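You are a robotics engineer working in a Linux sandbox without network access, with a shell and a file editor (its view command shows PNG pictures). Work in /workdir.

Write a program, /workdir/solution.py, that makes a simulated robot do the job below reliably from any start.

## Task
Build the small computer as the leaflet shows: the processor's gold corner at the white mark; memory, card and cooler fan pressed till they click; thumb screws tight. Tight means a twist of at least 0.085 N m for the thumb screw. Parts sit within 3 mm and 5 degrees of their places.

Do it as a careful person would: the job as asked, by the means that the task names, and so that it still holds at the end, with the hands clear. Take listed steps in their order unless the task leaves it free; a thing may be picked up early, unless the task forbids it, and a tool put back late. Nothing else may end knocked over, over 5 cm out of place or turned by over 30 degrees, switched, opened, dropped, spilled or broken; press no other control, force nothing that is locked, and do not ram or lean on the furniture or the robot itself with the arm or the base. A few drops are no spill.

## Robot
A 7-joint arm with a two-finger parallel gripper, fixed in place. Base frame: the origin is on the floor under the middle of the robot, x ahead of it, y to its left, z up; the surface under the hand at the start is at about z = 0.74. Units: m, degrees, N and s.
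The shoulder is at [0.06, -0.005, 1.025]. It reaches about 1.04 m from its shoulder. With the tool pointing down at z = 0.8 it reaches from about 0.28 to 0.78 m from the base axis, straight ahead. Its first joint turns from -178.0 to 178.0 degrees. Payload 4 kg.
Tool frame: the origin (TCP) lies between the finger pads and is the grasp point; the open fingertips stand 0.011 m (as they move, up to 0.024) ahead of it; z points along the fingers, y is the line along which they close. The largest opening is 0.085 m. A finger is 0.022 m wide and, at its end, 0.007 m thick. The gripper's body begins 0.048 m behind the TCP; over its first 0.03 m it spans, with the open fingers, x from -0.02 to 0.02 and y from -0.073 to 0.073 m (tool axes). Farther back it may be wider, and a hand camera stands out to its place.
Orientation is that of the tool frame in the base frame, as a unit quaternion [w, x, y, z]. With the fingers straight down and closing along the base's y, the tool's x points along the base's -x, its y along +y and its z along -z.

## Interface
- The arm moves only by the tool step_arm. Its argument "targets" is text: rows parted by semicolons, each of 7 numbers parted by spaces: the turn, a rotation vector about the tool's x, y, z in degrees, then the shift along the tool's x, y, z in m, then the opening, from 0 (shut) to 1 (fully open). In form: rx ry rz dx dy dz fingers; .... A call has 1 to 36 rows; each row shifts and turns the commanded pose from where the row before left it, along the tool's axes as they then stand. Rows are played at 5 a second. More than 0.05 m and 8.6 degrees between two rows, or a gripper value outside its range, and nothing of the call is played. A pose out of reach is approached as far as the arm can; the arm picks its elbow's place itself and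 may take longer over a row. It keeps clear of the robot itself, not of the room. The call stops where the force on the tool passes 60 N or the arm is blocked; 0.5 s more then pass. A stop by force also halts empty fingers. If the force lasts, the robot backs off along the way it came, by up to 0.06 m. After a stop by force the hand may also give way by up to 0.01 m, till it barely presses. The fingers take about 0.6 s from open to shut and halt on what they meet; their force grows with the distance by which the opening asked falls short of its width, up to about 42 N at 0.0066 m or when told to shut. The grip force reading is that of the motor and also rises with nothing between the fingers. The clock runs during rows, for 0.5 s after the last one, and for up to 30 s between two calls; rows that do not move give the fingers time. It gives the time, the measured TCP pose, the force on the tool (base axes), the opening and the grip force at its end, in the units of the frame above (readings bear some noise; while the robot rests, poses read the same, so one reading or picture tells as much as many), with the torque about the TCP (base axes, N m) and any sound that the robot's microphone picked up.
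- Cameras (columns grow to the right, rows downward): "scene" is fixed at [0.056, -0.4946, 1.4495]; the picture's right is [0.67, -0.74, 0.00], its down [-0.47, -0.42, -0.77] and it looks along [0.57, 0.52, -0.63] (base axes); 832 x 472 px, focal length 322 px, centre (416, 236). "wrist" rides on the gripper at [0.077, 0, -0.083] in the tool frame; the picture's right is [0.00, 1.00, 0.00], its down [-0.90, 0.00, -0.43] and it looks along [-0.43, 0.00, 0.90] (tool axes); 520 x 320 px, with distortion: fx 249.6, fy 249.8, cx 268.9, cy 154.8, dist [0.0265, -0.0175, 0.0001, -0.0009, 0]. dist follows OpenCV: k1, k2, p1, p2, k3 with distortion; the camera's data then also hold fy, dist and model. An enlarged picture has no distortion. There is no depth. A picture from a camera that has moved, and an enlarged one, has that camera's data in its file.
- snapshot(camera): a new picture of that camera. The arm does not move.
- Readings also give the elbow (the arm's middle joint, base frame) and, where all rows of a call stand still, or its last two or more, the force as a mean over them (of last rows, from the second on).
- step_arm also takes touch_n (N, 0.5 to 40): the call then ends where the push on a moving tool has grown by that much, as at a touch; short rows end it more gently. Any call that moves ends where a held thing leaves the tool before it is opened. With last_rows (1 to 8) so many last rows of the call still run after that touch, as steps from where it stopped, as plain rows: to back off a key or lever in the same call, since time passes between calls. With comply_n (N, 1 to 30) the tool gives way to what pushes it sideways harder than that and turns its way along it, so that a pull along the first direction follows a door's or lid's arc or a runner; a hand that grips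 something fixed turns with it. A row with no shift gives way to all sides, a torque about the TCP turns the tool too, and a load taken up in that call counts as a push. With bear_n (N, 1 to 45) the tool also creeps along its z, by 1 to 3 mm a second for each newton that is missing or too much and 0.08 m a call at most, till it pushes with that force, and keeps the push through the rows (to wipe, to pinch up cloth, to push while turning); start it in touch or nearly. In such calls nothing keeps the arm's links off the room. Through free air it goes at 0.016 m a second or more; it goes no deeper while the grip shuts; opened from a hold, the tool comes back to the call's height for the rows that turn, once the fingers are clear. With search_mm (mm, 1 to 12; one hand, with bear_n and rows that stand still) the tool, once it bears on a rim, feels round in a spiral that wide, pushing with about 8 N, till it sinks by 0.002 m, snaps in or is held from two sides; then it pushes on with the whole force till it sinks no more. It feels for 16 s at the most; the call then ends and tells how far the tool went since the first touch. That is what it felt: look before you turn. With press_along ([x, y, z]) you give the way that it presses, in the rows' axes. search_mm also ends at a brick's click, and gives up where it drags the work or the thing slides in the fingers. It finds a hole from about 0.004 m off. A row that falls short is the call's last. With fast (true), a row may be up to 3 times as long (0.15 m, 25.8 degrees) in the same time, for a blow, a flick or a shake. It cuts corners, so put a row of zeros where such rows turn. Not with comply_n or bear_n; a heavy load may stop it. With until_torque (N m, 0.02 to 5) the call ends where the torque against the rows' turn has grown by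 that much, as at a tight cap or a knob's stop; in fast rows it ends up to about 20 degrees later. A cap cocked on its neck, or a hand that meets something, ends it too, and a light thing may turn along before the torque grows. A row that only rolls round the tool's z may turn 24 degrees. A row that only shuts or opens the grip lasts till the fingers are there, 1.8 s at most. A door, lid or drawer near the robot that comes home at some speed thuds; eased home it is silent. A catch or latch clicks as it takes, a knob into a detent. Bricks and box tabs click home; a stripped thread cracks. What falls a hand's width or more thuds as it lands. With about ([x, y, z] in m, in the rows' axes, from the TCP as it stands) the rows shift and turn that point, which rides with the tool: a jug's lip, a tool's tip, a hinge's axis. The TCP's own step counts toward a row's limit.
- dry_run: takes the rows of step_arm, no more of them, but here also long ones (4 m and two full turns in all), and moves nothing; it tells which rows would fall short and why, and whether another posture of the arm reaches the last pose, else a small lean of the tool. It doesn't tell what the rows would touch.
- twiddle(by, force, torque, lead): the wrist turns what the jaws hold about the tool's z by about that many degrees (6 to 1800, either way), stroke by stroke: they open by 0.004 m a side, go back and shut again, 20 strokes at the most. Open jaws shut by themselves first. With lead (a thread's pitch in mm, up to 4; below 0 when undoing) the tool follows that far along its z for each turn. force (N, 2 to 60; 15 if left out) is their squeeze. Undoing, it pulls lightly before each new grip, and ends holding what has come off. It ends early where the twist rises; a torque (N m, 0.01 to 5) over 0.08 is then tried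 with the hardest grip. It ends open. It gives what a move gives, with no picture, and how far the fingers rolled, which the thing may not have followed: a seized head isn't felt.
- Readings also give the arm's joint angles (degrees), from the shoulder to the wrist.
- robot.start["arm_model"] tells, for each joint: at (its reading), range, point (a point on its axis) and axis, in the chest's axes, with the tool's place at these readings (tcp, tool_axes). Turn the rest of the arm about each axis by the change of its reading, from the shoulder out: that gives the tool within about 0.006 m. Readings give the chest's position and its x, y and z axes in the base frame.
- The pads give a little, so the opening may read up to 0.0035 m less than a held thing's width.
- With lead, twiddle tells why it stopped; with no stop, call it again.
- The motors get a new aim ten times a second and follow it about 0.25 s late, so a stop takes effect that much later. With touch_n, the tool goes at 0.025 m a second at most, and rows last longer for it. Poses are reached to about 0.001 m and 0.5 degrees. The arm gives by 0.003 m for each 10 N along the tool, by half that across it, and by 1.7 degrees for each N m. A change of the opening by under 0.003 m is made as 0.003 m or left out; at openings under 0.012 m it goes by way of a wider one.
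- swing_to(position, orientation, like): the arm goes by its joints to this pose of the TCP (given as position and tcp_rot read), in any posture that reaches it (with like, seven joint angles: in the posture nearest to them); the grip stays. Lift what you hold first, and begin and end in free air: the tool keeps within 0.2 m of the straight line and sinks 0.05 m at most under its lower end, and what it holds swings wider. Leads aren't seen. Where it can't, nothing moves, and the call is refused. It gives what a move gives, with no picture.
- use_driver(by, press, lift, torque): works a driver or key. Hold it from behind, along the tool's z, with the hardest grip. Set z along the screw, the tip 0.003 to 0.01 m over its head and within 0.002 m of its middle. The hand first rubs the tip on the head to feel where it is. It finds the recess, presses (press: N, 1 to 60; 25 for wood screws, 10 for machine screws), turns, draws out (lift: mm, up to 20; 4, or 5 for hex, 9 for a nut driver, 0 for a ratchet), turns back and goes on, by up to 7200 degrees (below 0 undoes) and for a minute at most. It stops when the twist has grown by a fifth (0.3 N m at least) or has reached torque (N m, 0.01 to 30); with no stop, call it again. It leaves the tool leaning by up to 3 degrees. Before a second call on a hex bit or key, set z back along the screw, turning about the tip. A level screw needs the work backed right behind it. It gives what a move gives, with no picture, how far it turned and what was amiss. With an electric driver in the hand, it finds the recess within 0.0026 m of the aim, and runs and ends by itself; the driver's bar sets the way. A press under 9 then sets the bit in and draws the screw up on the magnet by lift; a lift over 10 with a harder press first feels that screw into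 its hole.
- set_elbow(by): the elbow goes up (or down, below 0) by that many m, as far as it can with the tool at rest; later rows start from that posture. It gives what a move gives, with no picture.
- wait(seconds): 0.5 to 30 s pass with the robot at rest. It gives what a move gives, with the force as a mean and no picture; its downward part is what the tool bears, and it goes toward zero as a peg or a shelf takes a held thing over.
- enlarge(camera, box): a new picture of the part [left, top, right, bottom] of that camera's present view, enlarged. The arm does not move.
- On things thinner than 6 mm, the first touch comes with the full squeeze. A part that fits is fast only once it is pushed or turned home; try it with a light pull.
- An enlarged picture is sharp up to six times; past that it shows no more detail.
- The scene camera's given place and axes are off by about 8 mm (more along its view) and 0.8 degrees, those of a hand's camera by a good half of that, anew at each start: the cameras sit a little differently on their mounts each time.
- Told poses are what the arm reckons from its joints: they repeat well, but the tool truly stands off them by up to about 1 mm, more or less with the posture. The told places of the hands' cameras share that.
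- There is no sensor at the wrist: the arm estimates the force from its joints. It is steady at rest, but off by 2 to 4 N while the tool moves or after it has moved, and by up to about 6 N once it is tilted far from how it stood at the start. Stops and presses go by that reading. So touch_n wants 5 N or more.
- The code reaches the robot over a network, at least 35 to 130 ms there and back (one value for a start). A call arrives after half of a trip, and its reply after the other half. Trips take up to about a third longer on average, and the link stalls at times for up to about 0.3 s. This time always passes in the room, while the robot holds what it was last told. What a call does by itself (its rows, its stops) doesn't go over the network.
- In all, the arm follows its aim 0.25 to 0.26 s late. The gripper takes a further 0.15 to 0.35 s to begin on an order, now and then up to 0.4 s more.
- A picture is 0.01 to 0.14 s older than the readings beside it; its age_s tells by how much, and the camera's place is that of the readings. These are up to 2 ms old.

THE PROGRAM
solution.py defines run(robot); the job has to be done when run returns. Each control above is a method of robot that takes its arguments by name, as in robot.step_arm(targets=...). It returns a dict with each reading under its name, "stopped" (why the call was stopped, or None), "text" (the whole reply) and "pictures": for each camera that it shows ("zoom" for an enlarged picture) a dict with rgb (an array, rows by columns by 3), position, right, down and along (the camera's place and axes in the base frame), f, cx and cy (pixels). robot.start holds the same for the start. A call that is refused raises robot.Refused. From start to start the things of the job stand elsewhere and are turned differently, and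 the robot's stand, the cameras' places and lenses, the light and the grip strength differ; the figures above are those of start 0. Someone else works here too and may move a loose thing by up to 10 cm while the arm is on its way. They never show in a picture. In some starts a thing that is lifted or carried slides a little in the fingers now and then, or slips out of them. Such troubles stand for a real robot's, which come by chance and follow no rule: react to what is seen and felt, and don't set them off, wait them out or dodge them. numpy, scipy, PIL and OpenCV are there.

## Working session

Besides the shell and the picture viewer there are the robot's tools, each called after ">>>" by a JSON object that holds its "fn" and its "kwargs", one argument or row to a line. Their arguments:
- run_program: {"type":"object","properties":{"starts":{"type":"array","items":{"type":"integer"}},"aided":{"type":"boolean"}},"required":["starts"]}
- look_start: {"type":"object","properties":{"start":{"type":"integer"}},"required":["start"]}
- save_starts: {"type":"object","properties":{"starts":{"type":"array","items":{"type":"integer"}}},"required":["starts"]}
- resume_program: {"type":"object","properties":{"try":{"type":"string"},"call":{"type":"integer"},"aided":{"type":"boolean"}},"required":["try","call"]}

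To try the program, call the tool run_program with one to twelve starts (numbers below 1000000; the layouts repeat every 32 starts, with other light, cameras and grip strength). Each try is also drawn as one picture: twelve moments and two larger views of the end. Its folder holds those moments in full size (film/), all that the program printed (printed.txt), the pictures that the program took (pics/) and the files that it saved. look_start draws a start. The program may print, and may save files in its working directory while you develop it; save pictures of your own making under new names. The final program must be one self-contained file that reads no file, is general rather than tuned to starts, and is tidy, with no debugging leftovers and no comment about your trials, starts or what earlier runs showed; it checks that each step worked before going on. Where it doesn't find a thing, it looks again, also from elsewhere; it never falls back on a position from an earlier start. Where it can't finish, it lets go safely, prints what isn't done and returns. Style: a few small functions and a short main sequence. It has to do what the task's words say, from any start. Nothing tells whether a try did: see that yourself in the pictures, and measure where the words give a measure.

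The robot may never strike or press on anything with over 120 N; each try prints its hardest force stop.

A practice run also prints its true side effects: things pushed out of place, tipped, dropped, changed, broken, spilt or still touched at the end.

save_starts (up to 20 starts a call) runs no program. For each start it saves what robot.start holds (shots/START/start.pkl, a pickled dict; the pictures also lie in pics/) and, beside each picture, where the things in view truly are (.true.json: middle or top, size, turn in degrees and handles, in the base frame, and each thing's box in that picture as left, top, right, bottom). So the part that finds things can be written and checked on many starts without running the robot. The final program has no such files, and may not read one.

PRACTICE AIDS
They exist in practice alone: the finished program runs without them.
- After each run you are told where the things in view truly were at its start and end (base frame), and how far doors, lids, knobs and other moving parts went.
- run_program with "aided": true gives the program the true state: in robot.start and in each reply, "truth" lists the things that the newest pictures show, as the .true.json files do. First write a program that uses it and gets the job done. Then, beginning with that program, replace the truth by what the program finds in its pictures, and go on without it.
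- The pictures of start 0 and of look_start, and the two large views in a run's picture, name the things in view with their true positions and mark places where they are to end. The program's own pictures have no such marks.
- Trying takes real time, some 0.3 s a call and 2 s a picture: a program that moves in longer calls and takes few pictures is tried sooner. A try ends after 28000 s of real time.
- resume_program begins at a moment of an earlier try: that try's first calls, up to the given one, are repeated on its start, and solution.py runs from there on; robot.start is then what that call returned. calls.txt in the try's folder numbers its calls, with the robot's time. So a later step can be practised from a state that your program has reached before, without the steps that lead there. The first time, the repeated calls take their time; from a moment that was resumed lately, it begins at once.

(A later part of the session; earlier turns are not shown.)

```bash
cd /workdir && cat src/e_motion.py src/f_bench.py
```

```text
# ---------------------------------------------------------------- the arm

FULL_OPENING, UPPER_ARM, FOREARM, WRIST_TO_TCP = 85.3, 420.8, 314.4, 309.5
CAMERA_TILT = 25.4
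STILL = np.zeros(6)


class Trouble(Exception):
    """A step did not work."""


class Slipped(Trouble):
    """The part has left the fingers."""


class Refusal(Trouble):
    """The robot does not take an order."""


def hand_pose(point, heading, pitch=0.0):
    """The tool pointing down, its camera towards the heading, pitched about the closing line."""
    return frame(*point, rz=heading) @ frame(rx=180) @ frame(ry=pitch)


def heading_of(tool):
    return np.degrees(np.arctan2(tool[..., 1, 0] + tool[..., 0, 1], tool[..., 0, 0] - tool[..., 1, 1]))


def lean_of(tool):
    return np.degrees(np.arctan2(norm(tool[..., :2, 2], axis=-1), -tool[..., 2, 2]))


def pose_terms(tool):
    """The tool's position, the level rotation vector by which it leans, and its heading without that lean."""
    axis = np.cross([0, 0, -1], tool[:3, 2])
    return np.r_[tool[:3, 3], axis / (norm(axis) + 1e-12) * lean_of(tool), heading_of(tool)]


def wrist_of(tool):
    return tool[..., :3, 3] - WRIST_TO_TCP * tool[..., :3, 2]


def wrist_roll(tool):
    """About the angle of the last joint in this pose, with the elbow up."""
    return wrapped(heading_of(tool) - bearing(wrist_of(tool)))


def reachable(tool):
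    """Whether the arm takes this pose with the elbow up and some room left in its joints."""
    wrist = wrist_of(tool) - SHOULDER
    span, out = norm(wrist, axis=-1), norm(wrist[..., :2], axis=-1)
    slope = np.arctan2(wrist[..., 2], out) - np.arccos(
        np.clip((span ** 2 + FOREARM ** 2 - UPPER_ARM ** 2) / (2 * span * FOREARM), -1, 1))
    bend = np.cos(slope) * (wrist[..., :2] * tool[..., :2, 2]).sum(-1) / out + np.sin(slope) * tool[..., 2, 2]
    return (span > 248) & (span < UPPER_ARM + FOREARM - 8) & (out > 110) & (bend > np.cos(np.radians(110)))


class Arm:
    """Moves the tool, takes pictures and keeps the latest readings."""

    def __init__(self, robot):
        self.robot, self.opening, self.clicked = robot, FULL_OPENING, False
        self.read(robot.start)
        self.lens = robot.start["pictures"]["wrist"]
        self.camera, self.mount = inv(self.tool) @ camera_pose(self.lens), frame()

    def read(self, reply):
        self.stopped, self.joints = reply["stopped"], reply["joint angles"]
        self.tool = frame(*1000 * np.array(reply["position"]))
        self.tool[:3, :3] = Rotation.from_quat(np.roll(reply["tcp_rot"], -1)).as_matrix()
        self.width, self.elbow = 1000 * reply["gripper_width"], 1000 * np.array(reply["elbow"])
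        self.force = np.array(reply.get("mean force", reply["wrist_force"]), float)
        self.clicked |= any(sound in str(reply.get("heard")) for sound in ("click", "snap"))
        if self.stopped and "left the tool" in self.stopped:
            raise Slipped("it slipped out of the fingers")

    def call(self, control, **arguments):
        try:
            self.read(getattr(self.robot, control)(**arguments))
        except self.robot.Refused as refusal:
            raise Refusal("the robot refused: %s" % refusal) from refusal

    def play(self, steps, **options):
        """Plays steps, each the six offsets in the tool's frame, until one stops."""
        rows = [" ".join("%.6f" % value for value in (*step[3:], *step[:3] / 1000, min(self.opening / FULL_OPENING, 1)))
                for step in steps]
        for first in range(0, len(rows), 36):
            self.call("step_arm", targets=";".join(rows[first:first + 36]), **options)
            if self.stopped:
                return

    def path(self, goals, pace=36.0):
        """The poses on the way from goal to goal, turning so that the last joint stays within its range."""
        poses, roll = [self.tool], self.joints[6] + wrapped(wrist_roll(self.tool) - self.joints[6])
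        for goal in goals:
            start = pose_terms(poses[-1])
            change = pose_terms(goal) - start
            swing = wrapped(bearing(wrist_of(goal)) - bearing(wrist_of(poses[-1])))
            change[6] = wrist_roll(goal) - roll + swing if abs(wrapped(change[6])) > 15 else wrapped(change[6])
            roll += change[6] - swing
            count = int(np.ceil(max(norm(change[:3]) / pace, (norm(change[3:6]) + abs(change[6])) / 6.5, 0.1)))
            share = np.arange(1, count + 1) / count
            poses += [frame(*terms[:6]) @ hand_pose([0, 0, 0], terms[6])
                      for terms in start + np.outer(share - 0.04 * np.sin(2 * np.pi * share), change)]
        return poses

    def go(self, *goals, pace=36.0, rest=2, **options):
        poses = self.path(goals, pace)
        self.play([offsets(inv(a) @ b) for a, b in zip(poses, poses[1:])] + [STILL] * rest, **options)

    def is_at(self, goal):
        error = offsets(inv(self.tool) @ goal)
        return not self.stopped and norm(error[:3]) < 8 and norm(error[3:]) < 6

    def move(self, *goals, **options):
        """Goes through free air."""
        self.go(*goals, **options)
        if not self.is_at(goals[-1]):
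            raise Trouble("the arm did not get where it should")

    def align(self, goal):
        """Goes through free air and takes out what the joints' friction leaves over."""
        self.move(goal, pace=12.0)
        for _ in range(6):
            error = offsets(inv(self.tool) @ goal)
            if (np.abs(error) < 0.3).all():
                return
            self.move(self.tool @ frame(*0.7 * error))

    def shift(self, vector, pace, rest=1, **options):
        """Shifts the commanded pose by a vector in the base frame."""
        count = int(np.ceil(norm(vector) / pace + 1e-6))
        self.play([np.r_[self.tool[:3, :3].T @ vector / count, 0, 0, 0]] * count + [STILL] * rest, **options)

    def press(self, push, unloaded, point, target):
        """Presses with a growing force till a click or the push is reached, then lets up.

        The point, given in the tool's frame, is kept over the target, from which the arm's give would drive it outward.
        """
        aim, outward = self.tool[:3, 3], frame(rz=bearing(target))[:3, 0]
        for _ in range(14):
            load = self.force - unloaded
            if self.clicked or load[2] > push - 2 or moved(self.tool, point)[2] < target[2] - 4:
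                break
            deeper = 0.45 * min(push - load[2], 5 + load[2] / 3, 12)
            sideways = (0.6 * (target - moved(self.tool, point)) + 0.15 * load) * [1, 1, 0] - 0.12 * deeper * outward
            self.shift(sideways - [0, 0, deeper], 2.0, rest=3)
            aim = aim + sideways - [0, 0, deeper]
            note("      p", (moved(self.tool, point) - target) @ frame(rz=bearing(target))[:3, :3], (self.force - unloaded) @ frame(rz=bearing(target))[:3, :3])  #D
            if self.stopped:
                return
        self.shift(self.tool[:3, 3] - aim, 5.0, rest=3)

    def grip(self, opening):
        self.opening = opening
        self.play([STILL] * 3)

    def raise_elbow(self):
        """Puts the elbow up again if it has wandered to the side."""
        sideways = frame(rz=bearing(wrist_of(self.tool)))[:3, 1]
        if abs((self.elbow - SHOULDER) @ sideways) > 110:
            self.call("set_elbow", by=0.2)

    def swing(self, goal):
        """Goes by the joints to the goal, and arrives with the elbow up."""
        quaternion = np.roll(Rotation.from_matrix(goal[:3, :3]).as_quat(), 1)
        self.call("swing_to", position=(goal[:3, 3] / 1000).tolist(), orientation=quaternion.tolist(),
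                  like=[float(bearing(goal[:3, 3])), 20, 0, 80, 0, 80, float(wrist_roll(goal))])

    def look(self, points=None, margin=8.0):
        """A picture of the hand camera, enlarged on the points if there are any."""
        size = np.array(self.lens["rgb"].shape[1::-1])
        low, high = np.zeros(2), size
        if points is not None:
            seen = moved(inv(self.tool @ self.camera @ self.mount), points)
            pixels = [self.lens["cx"], self.lens["cy"]] + self.lens["f"] * seen[:, :2] / np.maximum(seen[:, 2:], 1)
            low, high = np.clip([pixels.min(0) - margin, pixels.max(0) + margin], 0, size)
        half = max(*(high - low) / size, 0.17) * size / 2
        middle = np.clip((low + high) / 2, half, size - half)
        reply = self.robot.enlarge(camera="wrist", box=[int(round(v)) for v in (*middle - half, *middle + half)])
        picture = Picture(reply["pictures"]["zoom"], self.mount)
        self.tool = picture.told @ inv(self.camera)
        picture.blockers = [(hand(self.width - 1.2), self.tool)]
        return picture


# ---------------------------------------------------------------- the bench

LOOK_Z, KIT_Z, LANE_Y = 1045.0, 815.0, 20.0
SURVEY_SPOTS = ((-360, -70), (-140, -130), (100, -130), (340, -130), (470, 0), (300, 100), (-60, 60))


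def view_pose(spot, target=None):
    """The tool high over the bench, its camera near the spot and looking straight down or towards the target."""
    heading = bearing(spot)
    outward = frame(rz=heading)[:3, 0]
    for radius in np.arange(np.clip((spot - SHOULDER) @ outward, 350, 750), 340, -10):
        tilt = 0 if target is None else np.degrees(np.arctan2((target - SHOULDER) @ outward - radius, 400)) - 5
        tool = hand_pose([*(SHOULDER + (radius - 34) * outward)[:2], LOOK_Z], heading, CAMERA_TILT + np.clip(tilt, -14, 15))
        if reachable(tool):
            break
    return tool


class Lot:
    """Parts of one kind that wait together: of the kit, on their stand if they have one, or loose ones."""

    def __init__(self, name, pose=None, seats=None):
        self.name, self.kind, self.pose, self.loose = name, KINDS[name], pose, seats is not None
        self.stand, self.seats = ([], seats) if self.loose else (self.kind.stand, list(self.kind.seats))
        self.missed = False

    def give_up(self, seat):
        """Strikes out the part in this seat, and gives its pose."""
        self.seats = [other for other in self.seats if other is not seat]
        return self.pose @ seat

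    def solids(self, but=None):
        return self.stand + [solid for seat in self.seats if seat is not but for solid in placed(self.kind.solids, seat)]


class Bench:
    """What is known of the case, the parts built into it, the kit round it and the part in the hand."""

    def __init__(self, arm, case):
        self.arm, self.case, self.leaflet = arm, case, None
        self.built, self.lots = [("case", CASE, frame())], [Lot(name) for name in KINDS]
        self.load, self.held = [], None
        self.lost = None

    def assembly(self):
        return [solid for _, solids, pose in self.built for solid in placed(solids, pose)]

    def things(self, but=None):
        """All that stands on the table, as (solids, pose) pairs."""
        lots = [(lot.solids(), lot.pose) for lot in self.lots if lot is not but and lot.pose is not None and lot.solids()]
        return [(self.assembly(), self.case), *lots, (LEAFLET_SPACE, self.leaflet)]

    def goal(self, step):
        if isinstance(step.host, Lot):
            return step.host.pose @ step.place
        return self.case @ next(pose for name, _, pose in self.built if name == step.host) @ step.place

    def unwind(self):
        """Rises high and takes the arm's plain posture again, if the arm finds a way there."""
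        spot = SHOULDER + moved(frame(rz=bearing(moved(self.case, [0, -100, 0]))), [400, 0, 75])
        self.arm.go(raised(self.arm.tool, max(LOOK_Z - self.arm.tool[2, 3], 0)))
        with suppress(Refusal):
            self.arm.swing(hand_pose(spot, bearing(spot)))

    def route(self, goal):
        """A way that takes the hand and its load over the kit and past the front of the leaflet."""
        start = self.arm.tool
        moving = hand(self.arm.width) + CAMERAS + (placed(self.load, self.held) if self.load else [])
        top = max(KIT_Z, *(extent(*thing)[1, 2] for thing in self.things()[:-1]))
        below = max(tool[2, 3] - extent(moving, tool)[0, 2] for tool in self.arm.path([goal]))
        height = max(top + 25 + below, min(start[2, 3], goal[2, 3]))
        ends = [raised(tool, max(height - tool[2, 3], 0)) for tool in (start, goal)]
        lane = [frame(*self.case[:3, 1] * min(LANE_Y - moved(inv(self.case), tool[:3, 3])[1], 0)) @ tool for tool in ends]
        return ends[0], *(lane if height < LOOK_Z - 10 else []), ends[1], goal

    def travel(self, goal, rest=2):
        """Goes to the goal, and once more by way of the plain posture if the arm falls short or winds itself up."""
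        arm = self.arm
        arm.go(*self.route(goal), rest=rest)
        if not arm.is_at(goal) or abs(arm.joints[2]) > 75 and not self.load:
            note("UNWIND", arm.joints)  #D
            self.unwind()
            arm.move(*self.route(goal), rest=rest)


def sight_pads(arm):
    """The open pads as the camera shows them."""
    solids, picture = pads(arm.width), arm.look()
    picture.blockers = []
    pose, _ = fit([picture], solids, arm.tool, [12, 12, 14, 0, 0, 0])
    picture = arm.look(corners(solids, pose), 20)
    picture.blockers = []
    pose, match = fit([picture], solids, pose, [3, 3, 3, 0.6, 0.6, 0.6])
    return (picture, solids, pose, arm.tool), match


def find_case(arm):
    """Looks round from near the robot till the case is in view."""
    first = bearing(arm.tool[:3, 3])
    arm.move(raised(arm.tool, 1100 - arm.tool[2, 3]))
    for turn in (0, 35, -35, 70, -70, 15, -15):
        heading = np.clip(first, 20, 55) + turn
        spot = SHOULDER + moved(frame(rz=heading), [380, 0, 70])
        (arm.move if turn else arm.swing)(hand_pose(spot, heading, CAMERA_TILT + 10))
        arm.grip(FULL_OPENING)
        (picture, _, seen, tool), match = sight_pads(arm)
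        if match > 0.55:
            arm.mount = arm.mount @ inv(picture.pose) @ frame(*(tool - seen)[:3, 3]) @ picture.pose
        picture = arm.look()
        chart = Chart([picture], frame(*SHOULDER[:2], TABLE_Z, rz=heading - 90) @ frame(-450, 250), (900, 500))
        for pose in chart.candidates(placed(CASE, frame(z=8)), [], 2):
            pose, match = fit([picture], CASE, pose @ frame(z=8), [5, 5, 5, 0.5, 0.5, 2])
            if match > 0.45:
                return pose
    raise Trouble("the case was not found")


def calibrate_camera(arm, case):
    """Finds the camera's true place on the hand by looking at the pads, and at the case from several sides."""
    sightings, pad_sightings = [], []
    for x, y, turn, pitch in ((0, -60, 0, 25), (90, -20, -70, 10), (0, 10, 0, 0), (-90, -20, 70, 10), (0, -60, 0, 25)):
        arm.move(hand_pose(moved(case, [x, y, 190]), yaw_of(case) + 90 + turn, pitch), rest=4)
        picture = arm.look(corners(CASE, case))
        pose, match = fit([picture], CASE, case, [5, 5, 5, 0.7, 0.7, 1])
        if match > 0.45:
            sightings.append((picture, CASE, pose, None))
        sighting, match = sight_pads(arm)
        if match > 0.6:
            pad_sightings.append(sighting)
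    if len(sightings) < 3 or not pad_sightings:
        raise Trouble("the hand camera could not be calibrated")
    arm.mount = calibrate(sightings + pad_sightings, arm.mount)
    pose, _ = fit([arm.look(corners(CASE, case))], CASE, case, [5, 5, 5, 0.7, 0.7, 1])
    return frame(*pose[:2, 3], FLOOR_Z, rz=yaw_of(pose))


def survey(bench, shift=(0, 0)):
    """Looks over the whole bench and notes where the leaflet and the kit stand."""
    arm, pictures = bench.arm, []
    arm.opening = FULL_OPENING
    arm.move(raised(arm.tool, LOOK_Z - arm.tool[2, 3]))
    for spot in SURVEY_SPOTS:
        arm.move(view_pose(moved(bench.case, [*np.add(spot, shift), 0])))
        pictures.append(arm.look())
    if bench.leaflet is None:
        behind = [bench.case @ frame(x, y, -8) for x in (-70, 0, 50) for y in (240, 310)]
        bench.leaflet, _ = max((fit(pictures, LEAFLET, pose, [60, 50, 0, 0, 0, 16]) for pose in behind), key=lambda f: f[1])

    def confirm(lot, poses, enough):
        best = enough
        for pose in poses:
            nearest = sorted(pictures, key=lambda picture: norm((picture.pose - pose)[:2, 3]))[:3]
            pose, match = fit(nearest, lot.solids(), frame(*pose[:2, 3], TABLE_Z, rz=yaw_of(pose)), [3, 3, 0, 0, 0, 3])
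            if match > best:
                lot.pose, best = pose, match
            if match > 0.62:
                return

    waiting = [lot for lot in bench.lots if lot.seats and not lot.loose]
    for lot in waiting:
        known, lot.pose = lot.pose, None
        confirm(lot, [] if known is None else [known], 0.5)
    chart = Chart(pictures, bench.case @ frame(-640, -300, -8), (1380, 720))
    for count, enough in ((2, 0.55), (8, 0.42)):
        for lot in waiting:
            if lot.pose is None:
                confirm(lot, chart.candidates(lot.solids(), bench.things(), count), enough)


def inspect(bench, lot):
    """Looks at a lot from the side that tells which way round it is; tells whether it is there."""
    arm, kind, solids, pose = bench.arm, lot.kind, lot.solids(), lot.pose
    if kind.front is None:
        view = view_pose(moved(bench.case, [-60, -60, 0]) * 0.2 + pose[:3, 3] * 0.8, pose[:3, 3])
    else:
        face = pose @ frame(rz=kind.front)
        view = min((view_pose(moved(face, [side * 180, 0, 0]), pose[:3, 3]) for side in BOTH), key=lambda tool: (
            abs((inv(face) @ tool @ arm.camera)[0, 3]) < 110, norm(tool[:3, 3] - moved(bench.case, [100, -100, 0]))))
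    arm.opening = FULL_OPENING
    bench.travel(view)
    arm.raise_elbow()
    picture = arm.look(corners(solids, pose), 15)
    picture.blockers += bench.things(but=lot)
    poses, matches = zip(*(fit([picture], solids, pose @ frame(rz=turn), [5, 5, 0, 0, 0, 4])
                           for turn in range(0, 360 // kind.symmetry, 90 if lot.name == "processor" else 180)))
    best = np.argmin(colour_errors(picture, solids, poses) / (np.array(matches) + 0.01))
    lot.pose = poses[best] if matches[best] > 0.4 else None
    return lot.pose is not None
```

```bash
cd /workdir && cat src/g_lost.py src/h_plan.py
```

```text
# ---------------------------------------------------------------- finding a part that fell

Aspects = namedtuple("Aspects", "directions spots normals shades area points across length")
HUES = np.array([[1 / 3, 1 / 3, 1 / 3], [1, -1, 0], [0.5, 0.5, -1]], np.float32).T
QUARTER_TURNS = np.array([frame(0, 0, 0, *turn) for turn in Rotation.create_group("O").as_rotvec(degrees=True)])
ODD, CAP, EDGE, NPT = 8, 2.0, 2.0, 120


def palette_of(name):
    return np.unique([solid.colour for solid in KINDS[name].solids], axis=0)


@lru_cache(None)
def aspects_of(name):
    """How a part looks from many directions: spots on its faces and points on its edges, about its middle."""
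    solids = placed(KINDS[name].solids, frame(*-extent(KINDS[name].solids).mean(0)))
    picks, aspects = np.arange(NPT) * 0.618034 % 1, []
    for k, height in enumerate(np.linspace(-0.995, 0.995, 200)):
        camera = frame(rz=137.508 * k) @ frame(ry=np.degrees(np.arccos(height))) @ frame(rz=23) @ frame(z=400, rx=180)
        view = plain_view(camera, norm(corners(solids), axis=1).max())
        seen = view.pixels(corners(solids, inv(camera)))
        rays = view.rays(pixel_grid(seen.min(0), seen.max(0), 50))
        depth, colour, normal = trace([(solids, frame())], camera, rays)
        hits, line = np.flatnonzero(depth < np.inf), outline(view, solids, frame(), spacing=5)
        apart = np.sort(np.unique(np.round(line.points @ camera[:3, :2] / 2), axis=0, return_index=True)[1])
        some, few = (indices[(picks * len(indices)).astype(int)] for indices in (hits, apart))
        shades = norm(colour[some, None] / shading(normal[some, None]) - palette_of(name), axis=2).argmin(1)
        aspects.append((-camera[:3, 2], moved(camera, rays[some] * depth[some, None]).T, normal[some].T, shades,
                        len(hits) * np.ptp(seen, axis=0).prod(), line.points[few].T, camera[:3, :2] @ line.across[few].T, len(apart)))
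    aspects = Aspects(*(np.array(field, np.float32) for field in zip(*aspects)))
    return aspects._replace(area=aspects.area / aspects.area.max(), length=aspects.length / aspects.length.max())


def shade_of(rgb):
    """Brightness and two measures of hue, in a scale where a change of light is a shift."""
    return np.log(np.asarray(rgb, np.float32) + 20) @ HUES


def likelihood(seen, usual, spread):
    return 1 / spread.prod(-1) / (1 + (((seen - usual) / spread) ** 2).sum(-1) / 5) ** 4


def leeway(shade):
    return np.r_[0.22, [0.025 + 0.12 * norm(shade[1:])] * 2]


def explained(seen, colour, clear):
    """How well each pixel goes with the others that should show the same known surface."""
    usual, spread, surfaces = shade_of(colour), np.zeros(seen.shape), colour.round() @ [1, 500, 250000]
    for surface in np.unique(surfaces):
        these = surfaces == surface
        shade = usual[these][0]
        misses = seen[these & clear] - shade
        misses = np.r_[misses[norm(misses / leeway(shade), axis=1) < 3], np.outer([-1, 0, 1] * 10, leeway(shade))]
        usual[these] += np.median(misses, 0)
        spread[these] = 1.5 * np.median(abs(misses - np.median(misses, 0)), 0) + [0.03, 0.01, 0.01]
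    return np.max([likelihood(seen, np.roll(usual, shift, (0, 1)), np.roll(spread, shift, (0, 1)))
                   for shift in product((-1, 0, 1), repeat=2)], 0)


class Clues:
    """The edges in a picture, and where it shows one of a part's colours rather than the things known to be there."""

    def __init__(self, picture, name, things):
        self.picture, self.aspects = picture, aspects_of(name)
        columns, rows = np.array(picture.rgb.shape[1::-1]) // 2
        rays = picture.rays(np.stack(np.meshgrid(range(columns), range(rows)), -1).reshape(-1, 2) * 2 + 0.5)
        depth, colour, _ = (np.reshape(field, (rows, columns, -1)) for field in trace(things, picture.pose, rays))
        hidden = trace(picture.blockers, picture.pose, rays)[0].reshape(rows, columns) <= depth[..., 0]
        clear = cv2.dilate(hidden.astype(np.uint8), None, iterations=2, borderValue=1) == 0
        self.depth = np.where(clear, cv2.dilate(depth, None) + 4, 0)
        rgb = picture.rgb[:2 * rows, :2 * columns]
        seen = shade_of(cv2.resize(rgb, (columns, rows), interpolation=cv2.INTER_AREA))
        seen -= np.median((seen - shade_of(colour))[clear], 0)
        known = explained(seen, colour, clear) + ODD
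        self.gains = np.array([np.clip(np.log(likelihood(seen, shade, leeway(shade)) / known) / CAP, -1, 1) * clear
                               for colour in palette_of(name) for shade in shade_of([0.55 * colour, colour])], np.float32)
        self.edges = edge_field(np.log(cv2.GaussianBlur(rgb, (0, 0), 0.6) + 30))

    def blur(self, width):
        """Spreads the clues over so many mm; the wider, the less a pixel counts against the part."""
        pixels = max(width * self.picture.focal / 700, 0.4)
        self.colours = np.array([cv2.GaussianBlur(gain, (0, 0), pixels) for gain in self.gains])
        self.field = cv2.GaussianBlur(self.edges, (0, 0), pixels) * np.sqrt(1 + pixels)

    def spots(self, views, points):
        """The rows and columns where points appear, and whether they are in sight."""
        points = views[:, :3, :3] @ points + views[:, :3, 3:]
        u, v = (np.clip((points[:, k] / points[:, 2] * self.picture.focal + self.picture.centre[k] + 0.5) / 2, 0, side - 1).astype(int)
                for k, side in enumerate(self.depth.shape[::-1]))
        return v, u, points[:, 2] < self.depth[v, u]

    def scores(self, poses, count, lenience):
        """How much better the picture is explained with the part's middle in each pose, by so many of its points."""
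        views, aspects = (inv(self.picture.pose) @ poses).astype(np.float32), self.aspects
        k = (np.einsum("nji,nj->ni", views[:, :3, :3], -views[:, :3, 3]) @ aspects.directions.T).argmax(1)
        v, u, shows = self.spots(views, aspects.spots[k, :, :count])
        lit = (poses[:, 2:3, :3].astype(np.float32) @ aspects.normals[k, :, :count])[:, 0] > 0.6
        colours = (self.colours[2 * aspects.shades[k, :count].astype(int) + lit, v, u] + lenience) * shows
        v, u, shows = self.spots(views, aspects.points[k, :, :count])
        x, y = np.moveaxis(views[:, :2, :3] @ aspects.across[k, :, :count], 1, 0)
        edges = (self.field[v, u, 0] * (x * x - y * y) + self.field[v, u, 1] * 2 * x * y) * shows
        return colours.mean(1) * aspects.area[k] + EDGE * (1 - lenience) * edges.mean(1) * aspects.length[k]


class Ground:
    """The height of what is known to stand on the table, round a point."""

    def __init__(self, things, point, radius):
        self.low, side = point[:2] - radius, int(radius)
        rays = np.c_[pixel_grid([-radius / 1e6] * 2, [radius / 1e6] * 2, side) * [1, -1], np.ones(side ** 2)]
        height = np.maximum(1e6 - trace(things, frame(*point[:2], 1e6, rx=180), rays)[0], TABLE_Z).reshape(side, side)
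        self.under, self.over = cv2.erode(height, None), cv2.dilate(height, None, iterations=2)

    def settled(self, poses, points):
        """The poses, raised or lowered so that the points neither sink into the ground nor float over it."""
        spots = poses[:, :3, :3] @ points.T + poses[:, :3, 3:]
        u, v = (np.clip((spots[:, k] - self.low[k]) / 2, 0, len(self.under) - 1).astype(int) for k in (0, 1))
        poses[:, 2, 3] += np.clip(0, (self.under[v, u] - spots[:, 2]).max(1) - 2, (self.over[v, u] - spots[:, 2]).max(1) + 2)
        return poses


def varied(poses, shifts, turns):
    poses = poses.copy()
    poses[:, :3, :3] = Rotation.from_rotvec(turns, degrees=True).as_matrix() @ poses[:, :3, :3]
    poses[:, :3, 3] += shifts
    return poses


def likely_poses(name, pictures, things, last, radius):
    """The poses round its last one in which a part best explains what the known things leave unexplained."""
    solids, random = KINDS[name].solids, np.random.default_rng(0)
    middle, sides = frame(*extent(solids).mean(0)), np.ptp(extent(solids), axis=0)
    size = np.sqrt(np.sort(sides)[1:].prod()) * 1.5
    strides = np.array([(sides + size) / 4, 75 * size / np.sqrt(sides @ sides - sides ** 2)])
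    last, outside = last @ middle, corners(solids, inv(middle))
    clues, ground = [Clues(picture, name, things) for picture in pictures], Ground(things, last[:3, 3], radius + size)
    feet = np.r_[aspects_of(name).spots[::3, :, 7], outside[np.unique((random.normal(size=(200, 3)) @ outside.T).argmax(1))]]

    def rate(poses, width):
        for clue in clues:
            clue.blur(width * size / 2)
        return np.concatenate([sum(clue.scores(ground.settled(some, feet), 40 if width > 0.1 else NPT, max(6 * width - 0.3, 0)) for clue in clues)
                               for some in np.array_split(poses, 1 + len(poses) // 500)]) / len(clues)

    def climb(poses, widths, share):
        """Improves each pose by ever smaller random steps, going on with a share of them each time."""
        for width in np.geomspace(*widths, 20):
            tries = np.repeat(poses, 24, 0)
            steps = random.normal(size=(len(tries), 2, 3)) * random.choice([0, 0.5, 1.5], (len(tries), 2, 3)) * width * strides
            steps[::24] = 0
            tries = varied(tries, *np.einsum("nij,nkj->kni", tries[:, :3, :3], steps))
            scores = rate(tries, width).reshape(-1, 24)
            order = np.argsort(-scores.max(1))[:int(share * len(poses)) + 1]
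            poses, scores = tries[24 * order + scores.argmax(1)[order]], scores.max(1)[order]
        return distinct(name, poses[scores > scores[0] - 0.4]), scores[0]

    count = 50000
    anyhow = varied(QUARTER_TURNS[random.integers(24, size=count)], last[:3, 3] + random.uniform(-radius, radius, (count, 3)),
                    random.normal(size=(count, 3)) * random.choice([2, 25], (count, 1)))
    anyhow = varied(anyhow, 0, random.uniform(-180, 180, (count, 1)) * [0, 0, 1])
    alike = varied(np.tile(last, (count // 4, 1, 1)), *random.standard_t(3, (2, count // 4, 3)) * [[[10]], [[5]]])
    twins = [turn for turn in QUARTER_TURNS if np.allclose(extent(solids, turn @ inv(middle)), extent(solids, inv(middle)), 0.4)]
    seeds = [pose @ turn for poses, keep, width in ((anyhow, 350, 0.2), (alike, 50, 0.06))
             for pose in climb(poses[np.argsort(-rate(poses, width))[:keep]], (width, 0.025), 0.89)[0][:2] for turn in twins]
    poses, score = climb(np.array(seeds * 4), (0.06, 0.006), 1)
    return [pose @ inv(middle) for pose in poses[:10]], score


def turn_between(name, pose, other):
    """By how many degrees two poses of a part differ."""
    return min(norm(offsets(inv(other) @ pose @ turn)[3:]) for turn in turns_of(name))


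def distinct(name, poses):
    chosen = []
    for pose in poses:
        if all(turn_between(name, pose, other) > 20 or norm((pose - other)[:3, 3]) > 10 for other in chosen):
            chosen.append(pose)
    return chosen


def colour_misses(picture, solids, poses, things):
    """For each of a part's possible poses, the area over which the picture shows other colours than it should."""
    seen = np.concatenate([corners(solids, inv(picture.pose) @ pose) for pose in poses])
    low, high = picture.pixels(seen).min(0), picture.pixels(seen).max(0)
    pixels = pixel_grid(low, high, 160)
    pixels = pixels[picture.inside(pixels, 1)]
    pixels = pixels[trace(picture.blockers, picture.pose, picture.rays(pixels))[0] > seen[:, 2].min()]
    if len(pixels) < 500:
        return np.zeros(len(poses))
    depth, behind, _ = trace(things, picture.pose, picture.rays(pixels))
    shades = shade_of(sampled(cv2.GaussianBlur(picture.rgb, (0, 0), 0.8), pixels[None])[0])
    misses = np.array([shades - shade_of(np.where((own < depth)[:, None], colour, behind))
                       for own, colour, _ in (trace([(solids, pose)], picture.pose, picture.rays(pixels)) for pose in poses)])
    misses = (misses - np.median(misses, (0, 1))) / [0.7, 0.2, 0.2]
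    return np.minimum((misses ** 2).sum(2), 1).sum(1) * (high - low).prod() * (seen[:, 2].mean() / picture.focal / 160) ** 2


def best_pose(name, pictures, things, poses, last):
    """Of a part's possible poses, the one that close pictures bear out best; in doubt the one that is most like its last."""
    solids = KINDS[name].solids
    poses, matches = zip(*(fit(pictures, solids, pose, [2, 2, 2, 3, 3, 3], things) for pose in poses))
    misses = np.mean([colour_misses(picture, solids, poses, things) for picture in pictures], 0)
    _dbg.append((misses - misses.min(), np.array(matches), poses))  #D
    misses += [turn_between(name, pose, last) / 30 for pose in poses]
    best = np.argmin(np.where(np.array(matches) > max(matches) - 0.12, misses, np.inf))
    return poses[best], matches[best]


def at_rest(name, pose):
    """The pose, made level if it nearly is, and brought to the table, the case's floor or the stand if it is nearly there."""
    kind, axis = KINDS[name], pose[:3, abs(pose[2, :3]).argmax()]
    middle, tilt = extent(kind.solids, pose).mean(0), np.degrees(np.cross(axis, [0, 0, np.sign(axis[2])]))
    pose = frame(*middle, *tilt * (norm(tilt) < 2)) @ frame(*-middle) @ pose
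    levels = np.array([TABLE_Z, FLOOR_Z, TABLE_Z + extent(kind.solids, kind.seats[0])[0, 2]])
    gap = min(levels - extent(kind.solids, pose)[0, 2], key=abs)
    return raised(pose, gap * (abs(gap) < 2))


def look_round(bench, point, radius):
    """Pictures of the space round a point from several sides."""
    arm, pictures = bench.arm, []
    here = frame(*point, rz=bearing(point))
    arm.go(raised(arm.tool, np.clip(LOOK_Z - arm.tool[2, 3], 0, 60)), rest=0)
    arm.opening = FULL_OPENING
    for offset in ((0, -170, 0), (-130, 0, 0), (0, 170, 0), (70, 0, 0)):
        spot = np.clip(moved(inv(bench.case) @ here, offset), [-420, -230, -8], [520, 100, -8])
        bench.travel(view_pose(moved(bench.case, spot), point), rest=3)
        pictures.append(arm.look(corners([box(-radius, radius, -radius, radius, -20, 20, GREY)], here), 0))
        pictures[-1].blockers.append((LEAFLET_SPACE, bench.leaflet))
    return pictures


def find_lost(bench, name):
    """Looks for a part that is loose, where it last was and then all over the bench, and notes it as a lot."""
    solids, things = KINDS[name].solids, [*bench.things()[:-1], (TABLE_TOP, bench.case)]
    near = np.r_[extent(solids, bench.lost).mean(0)[:2], TABLE_Z + 25]
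    for spot in [near, *sorted(moved(bench.case, [(*spot, 17) for spot in SURVEY_SPOTS]), key=lambda spot: norm(spot - near))]:
        wide = look_round(bench, spot, 140)
        poses, score = likely_poses(name, wide, things, frame(*spot - extent(solids, bench.lost).mean(0)) @ bench.lost, 170)
        note("   likely", len(poses), score)  #D
        if score > 0.65:
            close = look_round(bench, extent(solids, poses[0]).mean(0), norm(np.ptp(extent(solids), axis=0)) / 2 + 15)
            pose, match = best_pose(name, close, things, poses, bench.lost)
            _dump(bench, name, wide, close, pose, match)  #D
            if match > 0.3:
                pose = at_rest(name, pose)
                bench.lost, ground = None, frame(*pose[:2, 3], TABLE_Z)
                bench.lots.insert(0, Lot(name, ground, [inv(ground) @ pose]))
                return
    raise Trouble("it was not found")


def locate(bench, name):
    """The lot that holds the next part of this kind. One that is missing from the kit is looked for as a loose one."""
    if bench.lost is not None:
        find_lost(bench, name)
    lot = next(lot for lot in bench.lots if lot.name == name and lot.seats)
    known = lot.pose
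    for shift in ((0, 0), (60, -50), (-50, 50), (30, 80)):
        if lot.pose is None:
            survey(bench, shift)
        if lot.loose or lot.pose is not None and inspect(bench, lot):
            return lot
    lot.pose, bench.lost = known, (bench.case if known is None else known) @ lot.seats.pop()
    return locate(bench, name)


# ---------------------------------------------------------------- planning a move

Holds = namedtuple("Holds", "tools points widths depths costs")
Plan = namedtuple("Plan", "step hold width depth opening")
REGRASP_COST = 12.0


def face_holds(handle, face, half):
    """The holds from over one face of a handle, as (tool, point held, width, depth, area of the pad that bears)."""
    pad = np.array([(x, 0, -z) for x in np.arange(-10.5, 11) for z in np.arange(0.25, 37, 0.5) if abs(x) - z < 8.6])
    reach = 10 * int(max(half[0] - 11, 0) / 10)
    for depth, pitch in product([depth for depth in handle.depths if depth <= max(2 * half[2], 6)], np.arange(-60, 61, 7.5)):
        tip = hand_pose([0, 0, 0], 0, pitch)
        tip = raised(tip, -depth - moved(tip, [(x, 0, z) for x, z in PAD])[:, 2].min())
        x, _, z = moved(tip, pad).T
        x, tool = x[(z < 0) & (z > -2 * half[2])], face @ tip @ frame(z=-fingertip(2 * half[1]))
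        for slide in range(-reach, reach + 1, 10):
            slid = tool.copy()
            slid[:3, 3] += (slide - x.mean()) * face[:3, 0]
            yield slid, moved(face, [slide, 0, -depth / 2]), 2 * half[1], depth, (abs(x - x.mean() + slide) < half[0]).sum() / 2


@lru_cache(None)
def holds_of(name):
    """All ways to hold a part that keep the fingers off the rest of it, in the part's frame."""
    kind, found = KINDS[name], []
    for handle, axes in product(kind.handles, Rotation.create_group("O").as_matrix()):
        across, bounds = "xyz"[np.abs(axes[:, 1]).argmax()], np.reshape(handle.bounds, (3, 2))
        if across not in handle.across:
            continue
        half = np.abs(axes.T @ np.ptp(bounds, axis=1)) / 2
        face = frame(*bounds.mean(1) + half[2] * axes[:, 2])
        face[:3, :3] = axes
        fingers = edge_points(hand(2 * half[1] + 1)[:-1], 8.0)
        proud = [solid for solid in kind.solids if np.abs(corners([solid], inv(face))[:, 1]).max() > half[1] + 0.5]
        for tool, point, width, depth, area in face_holds(handle, face, half):
            if not proud or distance(moved(tool, fingers), proud) > 0.05:
                cost = 80 / np.sqrt(area) + 2 * handle.across.index(across)
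                found += [(turn @ tool, moved(turn, point), width, depth, cost) for turn in turns_of(name)]
    return Holds(*map(np.array, zip(*found)))


def strain(name, pose, upright=False):
    """What each hold costs with the part in this pose; endless where the arm or the table rule it out."""
    holds = holds_of(name)
    costs = np.full(len(holds.costs), np.inf)
    some = np.flatnonzero(holds.tools[:, :3, 2] @ pose[2, :3] < -np.cos(np.radians(1 if upright else 62)))
    tools = pose @ holds.tools[some]
    lean, roll = lean_of(tools), wrist_roll(tools)
    possible = (abs(roll) < 165 - 0.8 * lean) & reachable(tools) & reachable(raised(tools, 120))
    for width in np.unique(holds.widths):
        these = np.flatnonzero(possible & (holds.widths[some] == width))
        lowest = (tools[these, 2, :3] @ corners(pads(width) + CAMERAS).T).min(1) + tools[these, 2, 3]
        possible[these] = lowest > TABLE_Z + 0.1
    lever = norm((holds.points[some] - extent(KINDS[name].solids).mean(0)) @ pose[:2, :3].T, axis=1)
    costs[some[possible]] = (lean / 16 + 1.5 * (lean / 45) ** 4 + (lever / 21) ** 2 + (roll / 130) ** 4)[possible]
    return costs


def clearance(widths, tool, solids):
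    """The gap between the hand, at each of these openings, and the solids."""
    own = placed(CAMERAS + [solid for width in widths for solid in hand(width)], tool)
    spine = moved(tool, [[0, 0, z] for z in (0, -80, -160, -280)])
    near = [solid for solid in solids if distance(spine, [solid]) < 120]
    return min(distance(edge_points(own), near), distance(corners(near), own)) if near else np.inf


def obstacles(bench, lot, seat):
    """All solids that the hand must keep off while it moves the part in this seat."""
    things = [*bench.things(but=lot), (lot.solids(but=seat), lot.pose), (SURROUNDINGS, bench.case)]
    return [solid for thing in things for solid in placed(*thing)]


def rest_step(lot, seat):
    """The step that puts a part down in this seat."""
    sunk = max(extent(lot.stand)[1, 2] - extent(lot.kind.solids, seat)[0, 2], 0) if lot.stand else 0
    return Step(lot.name, lot, seat, sunk + 1 if lot.stand else 12, 0.6 * sunk if sunk > 2 else 10)


def free_spots(bench, radius, near, count=2):
    """Places on the table, well within reach, where a part has room all round."""
    spots = moved(bench.case, [(x, y, TABLE_Z - FLOOR_Z) for x in range(-440, 481, 20) for y in range(-180, 181, 20)])
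    outlines = [footprint(*thing) for thing in bench.things()]
    room = np.array([min(-cv2.pointPolygonTest(line, spot[:2].tolist(), True) for line in outlines) for spot in spots]) - radius
    merit = np.minimum(room, 70) - abs(norm((spots - SHOULDER)[:, :2], axis=1) - 480) / 3 - norm(spots - near, axis=1) / 15
    merit[(room < 10) | (moved(inv(bench.case), spots)[:, 1] - radius < -225)] = -np.inf
    for _ in range(count):
        if merit.max() > -np.inf:
            best = spots[merit.argmax()]
            merit[norm(spots - best, axis=1) < 150] = -np.inf
            yield best


def rests(bench, name, origin, leaving):
    """The steps that would put a part down for another hold: in the vacant slots of its stand, or on the table."""
    kind, steps = KINDS[name], []
    for lot in bench.lots:
        if lot.name == name and lot.stand and lot.pose is not None:
            taken = [extent(kind.solids, seat).mean(0) for seat in lot.seats if seat is not leaving]
            for seat, slot in product(kind.seats, kind.slots):
                if all(norm((middle - seat[:3, 3])[:2]) > 15 for middle in taken):
                    steps += [rest_step(lot, frame(*seat[:3, 3]) @ frame(rz=turn) @ frame(*-seat[:3, 3]) @ seat @ slot)
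                              for turn in (0, 180)]
    for spot in free_spots(bench, norm(np.ptp(extent(kind.solids), axis=0)) / 2, origin.pose[:3, 3]):
        for side, yaw in product(kind.sides, range(0, 360, 45)):
            steps.append(rest_step(Lot(name, frame(*spot, rz=bearing(spot) + yaw), []), lying(name, side)))
    return steps


def move_costs(bench, step, lot, seat, moves):
    """The places that a part could go to next, and for each place and hold the cost of the whole way to its goal."""
    goals = [step._replace(place=step.place @ turn) for turn in turns_of(step.name)]
    targets, holds = goals + rests(bench, step.name, lot, seat), holds_of(step.name)
    strains = np.array([strain(step.name, bench.goal(target), target.fastening == "screw") for target in targets])
    onward = np.r_[np.zeros(len(goals)), np.full(len(targets) - len(goals), np.inf)]
    for _ in range(3):
        by_hold = (strains + onward[:, None]).min(0) + holds.costs
        onward[len(goals):] = REGRASP_COST * (1 + moves) + (strains[len(goals):] + by_hold).min(1)
    return targets, strain(step.name, lot.pose @ seat) + holds.costs + strains + onward[:, None]


def plan_move(bench, step, lot, seat, moves):
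    """The plainest hold, and the place to take the part to, with room for the hand at both ends."""
    holds, solids = holds_of(step.name), obstacles(bench, lot, seat)
    targets, costs = move_costs(bench, step, lot, seat, moves)

    @lru_cache(None)
    def room(k, spare):
        return clearance((holds.widths[k], max(holds.widths[k] + spare, 13)), lot.pose @ seat @ holds.tools[k], solids)

    best, lowest = None, np.inf
    for t, k in zip(*np.unravel_index(np.argsort(costs, None)[:2500], costs.shape)):
        if costs[t, k] >= lowest:
            break
        width, spare = holds.widths[k], 12 if room(k, 12) > 2 else 5
        if room(k, spare) > 0.5:
            gap = min(room(k, spare), 1.5 + clearance((width, max(width + 4, 13)), bench.goal(targets[t]) @ holds.tools[k], solids))
            cost = costs[t, k] + 2 * max(3 - gap, 0) + (spare < 12)
            if gap > 0.5 and cost < lowest:
                best, lowest = Plan(targets[t], holds.tools[k], width, holds.depths[k], max(width + spare, 13)), cost
    if best is None:
        raise Trouble("there is no way to take hold of it")
    note("   cost", lowest)  #D
    return best
```

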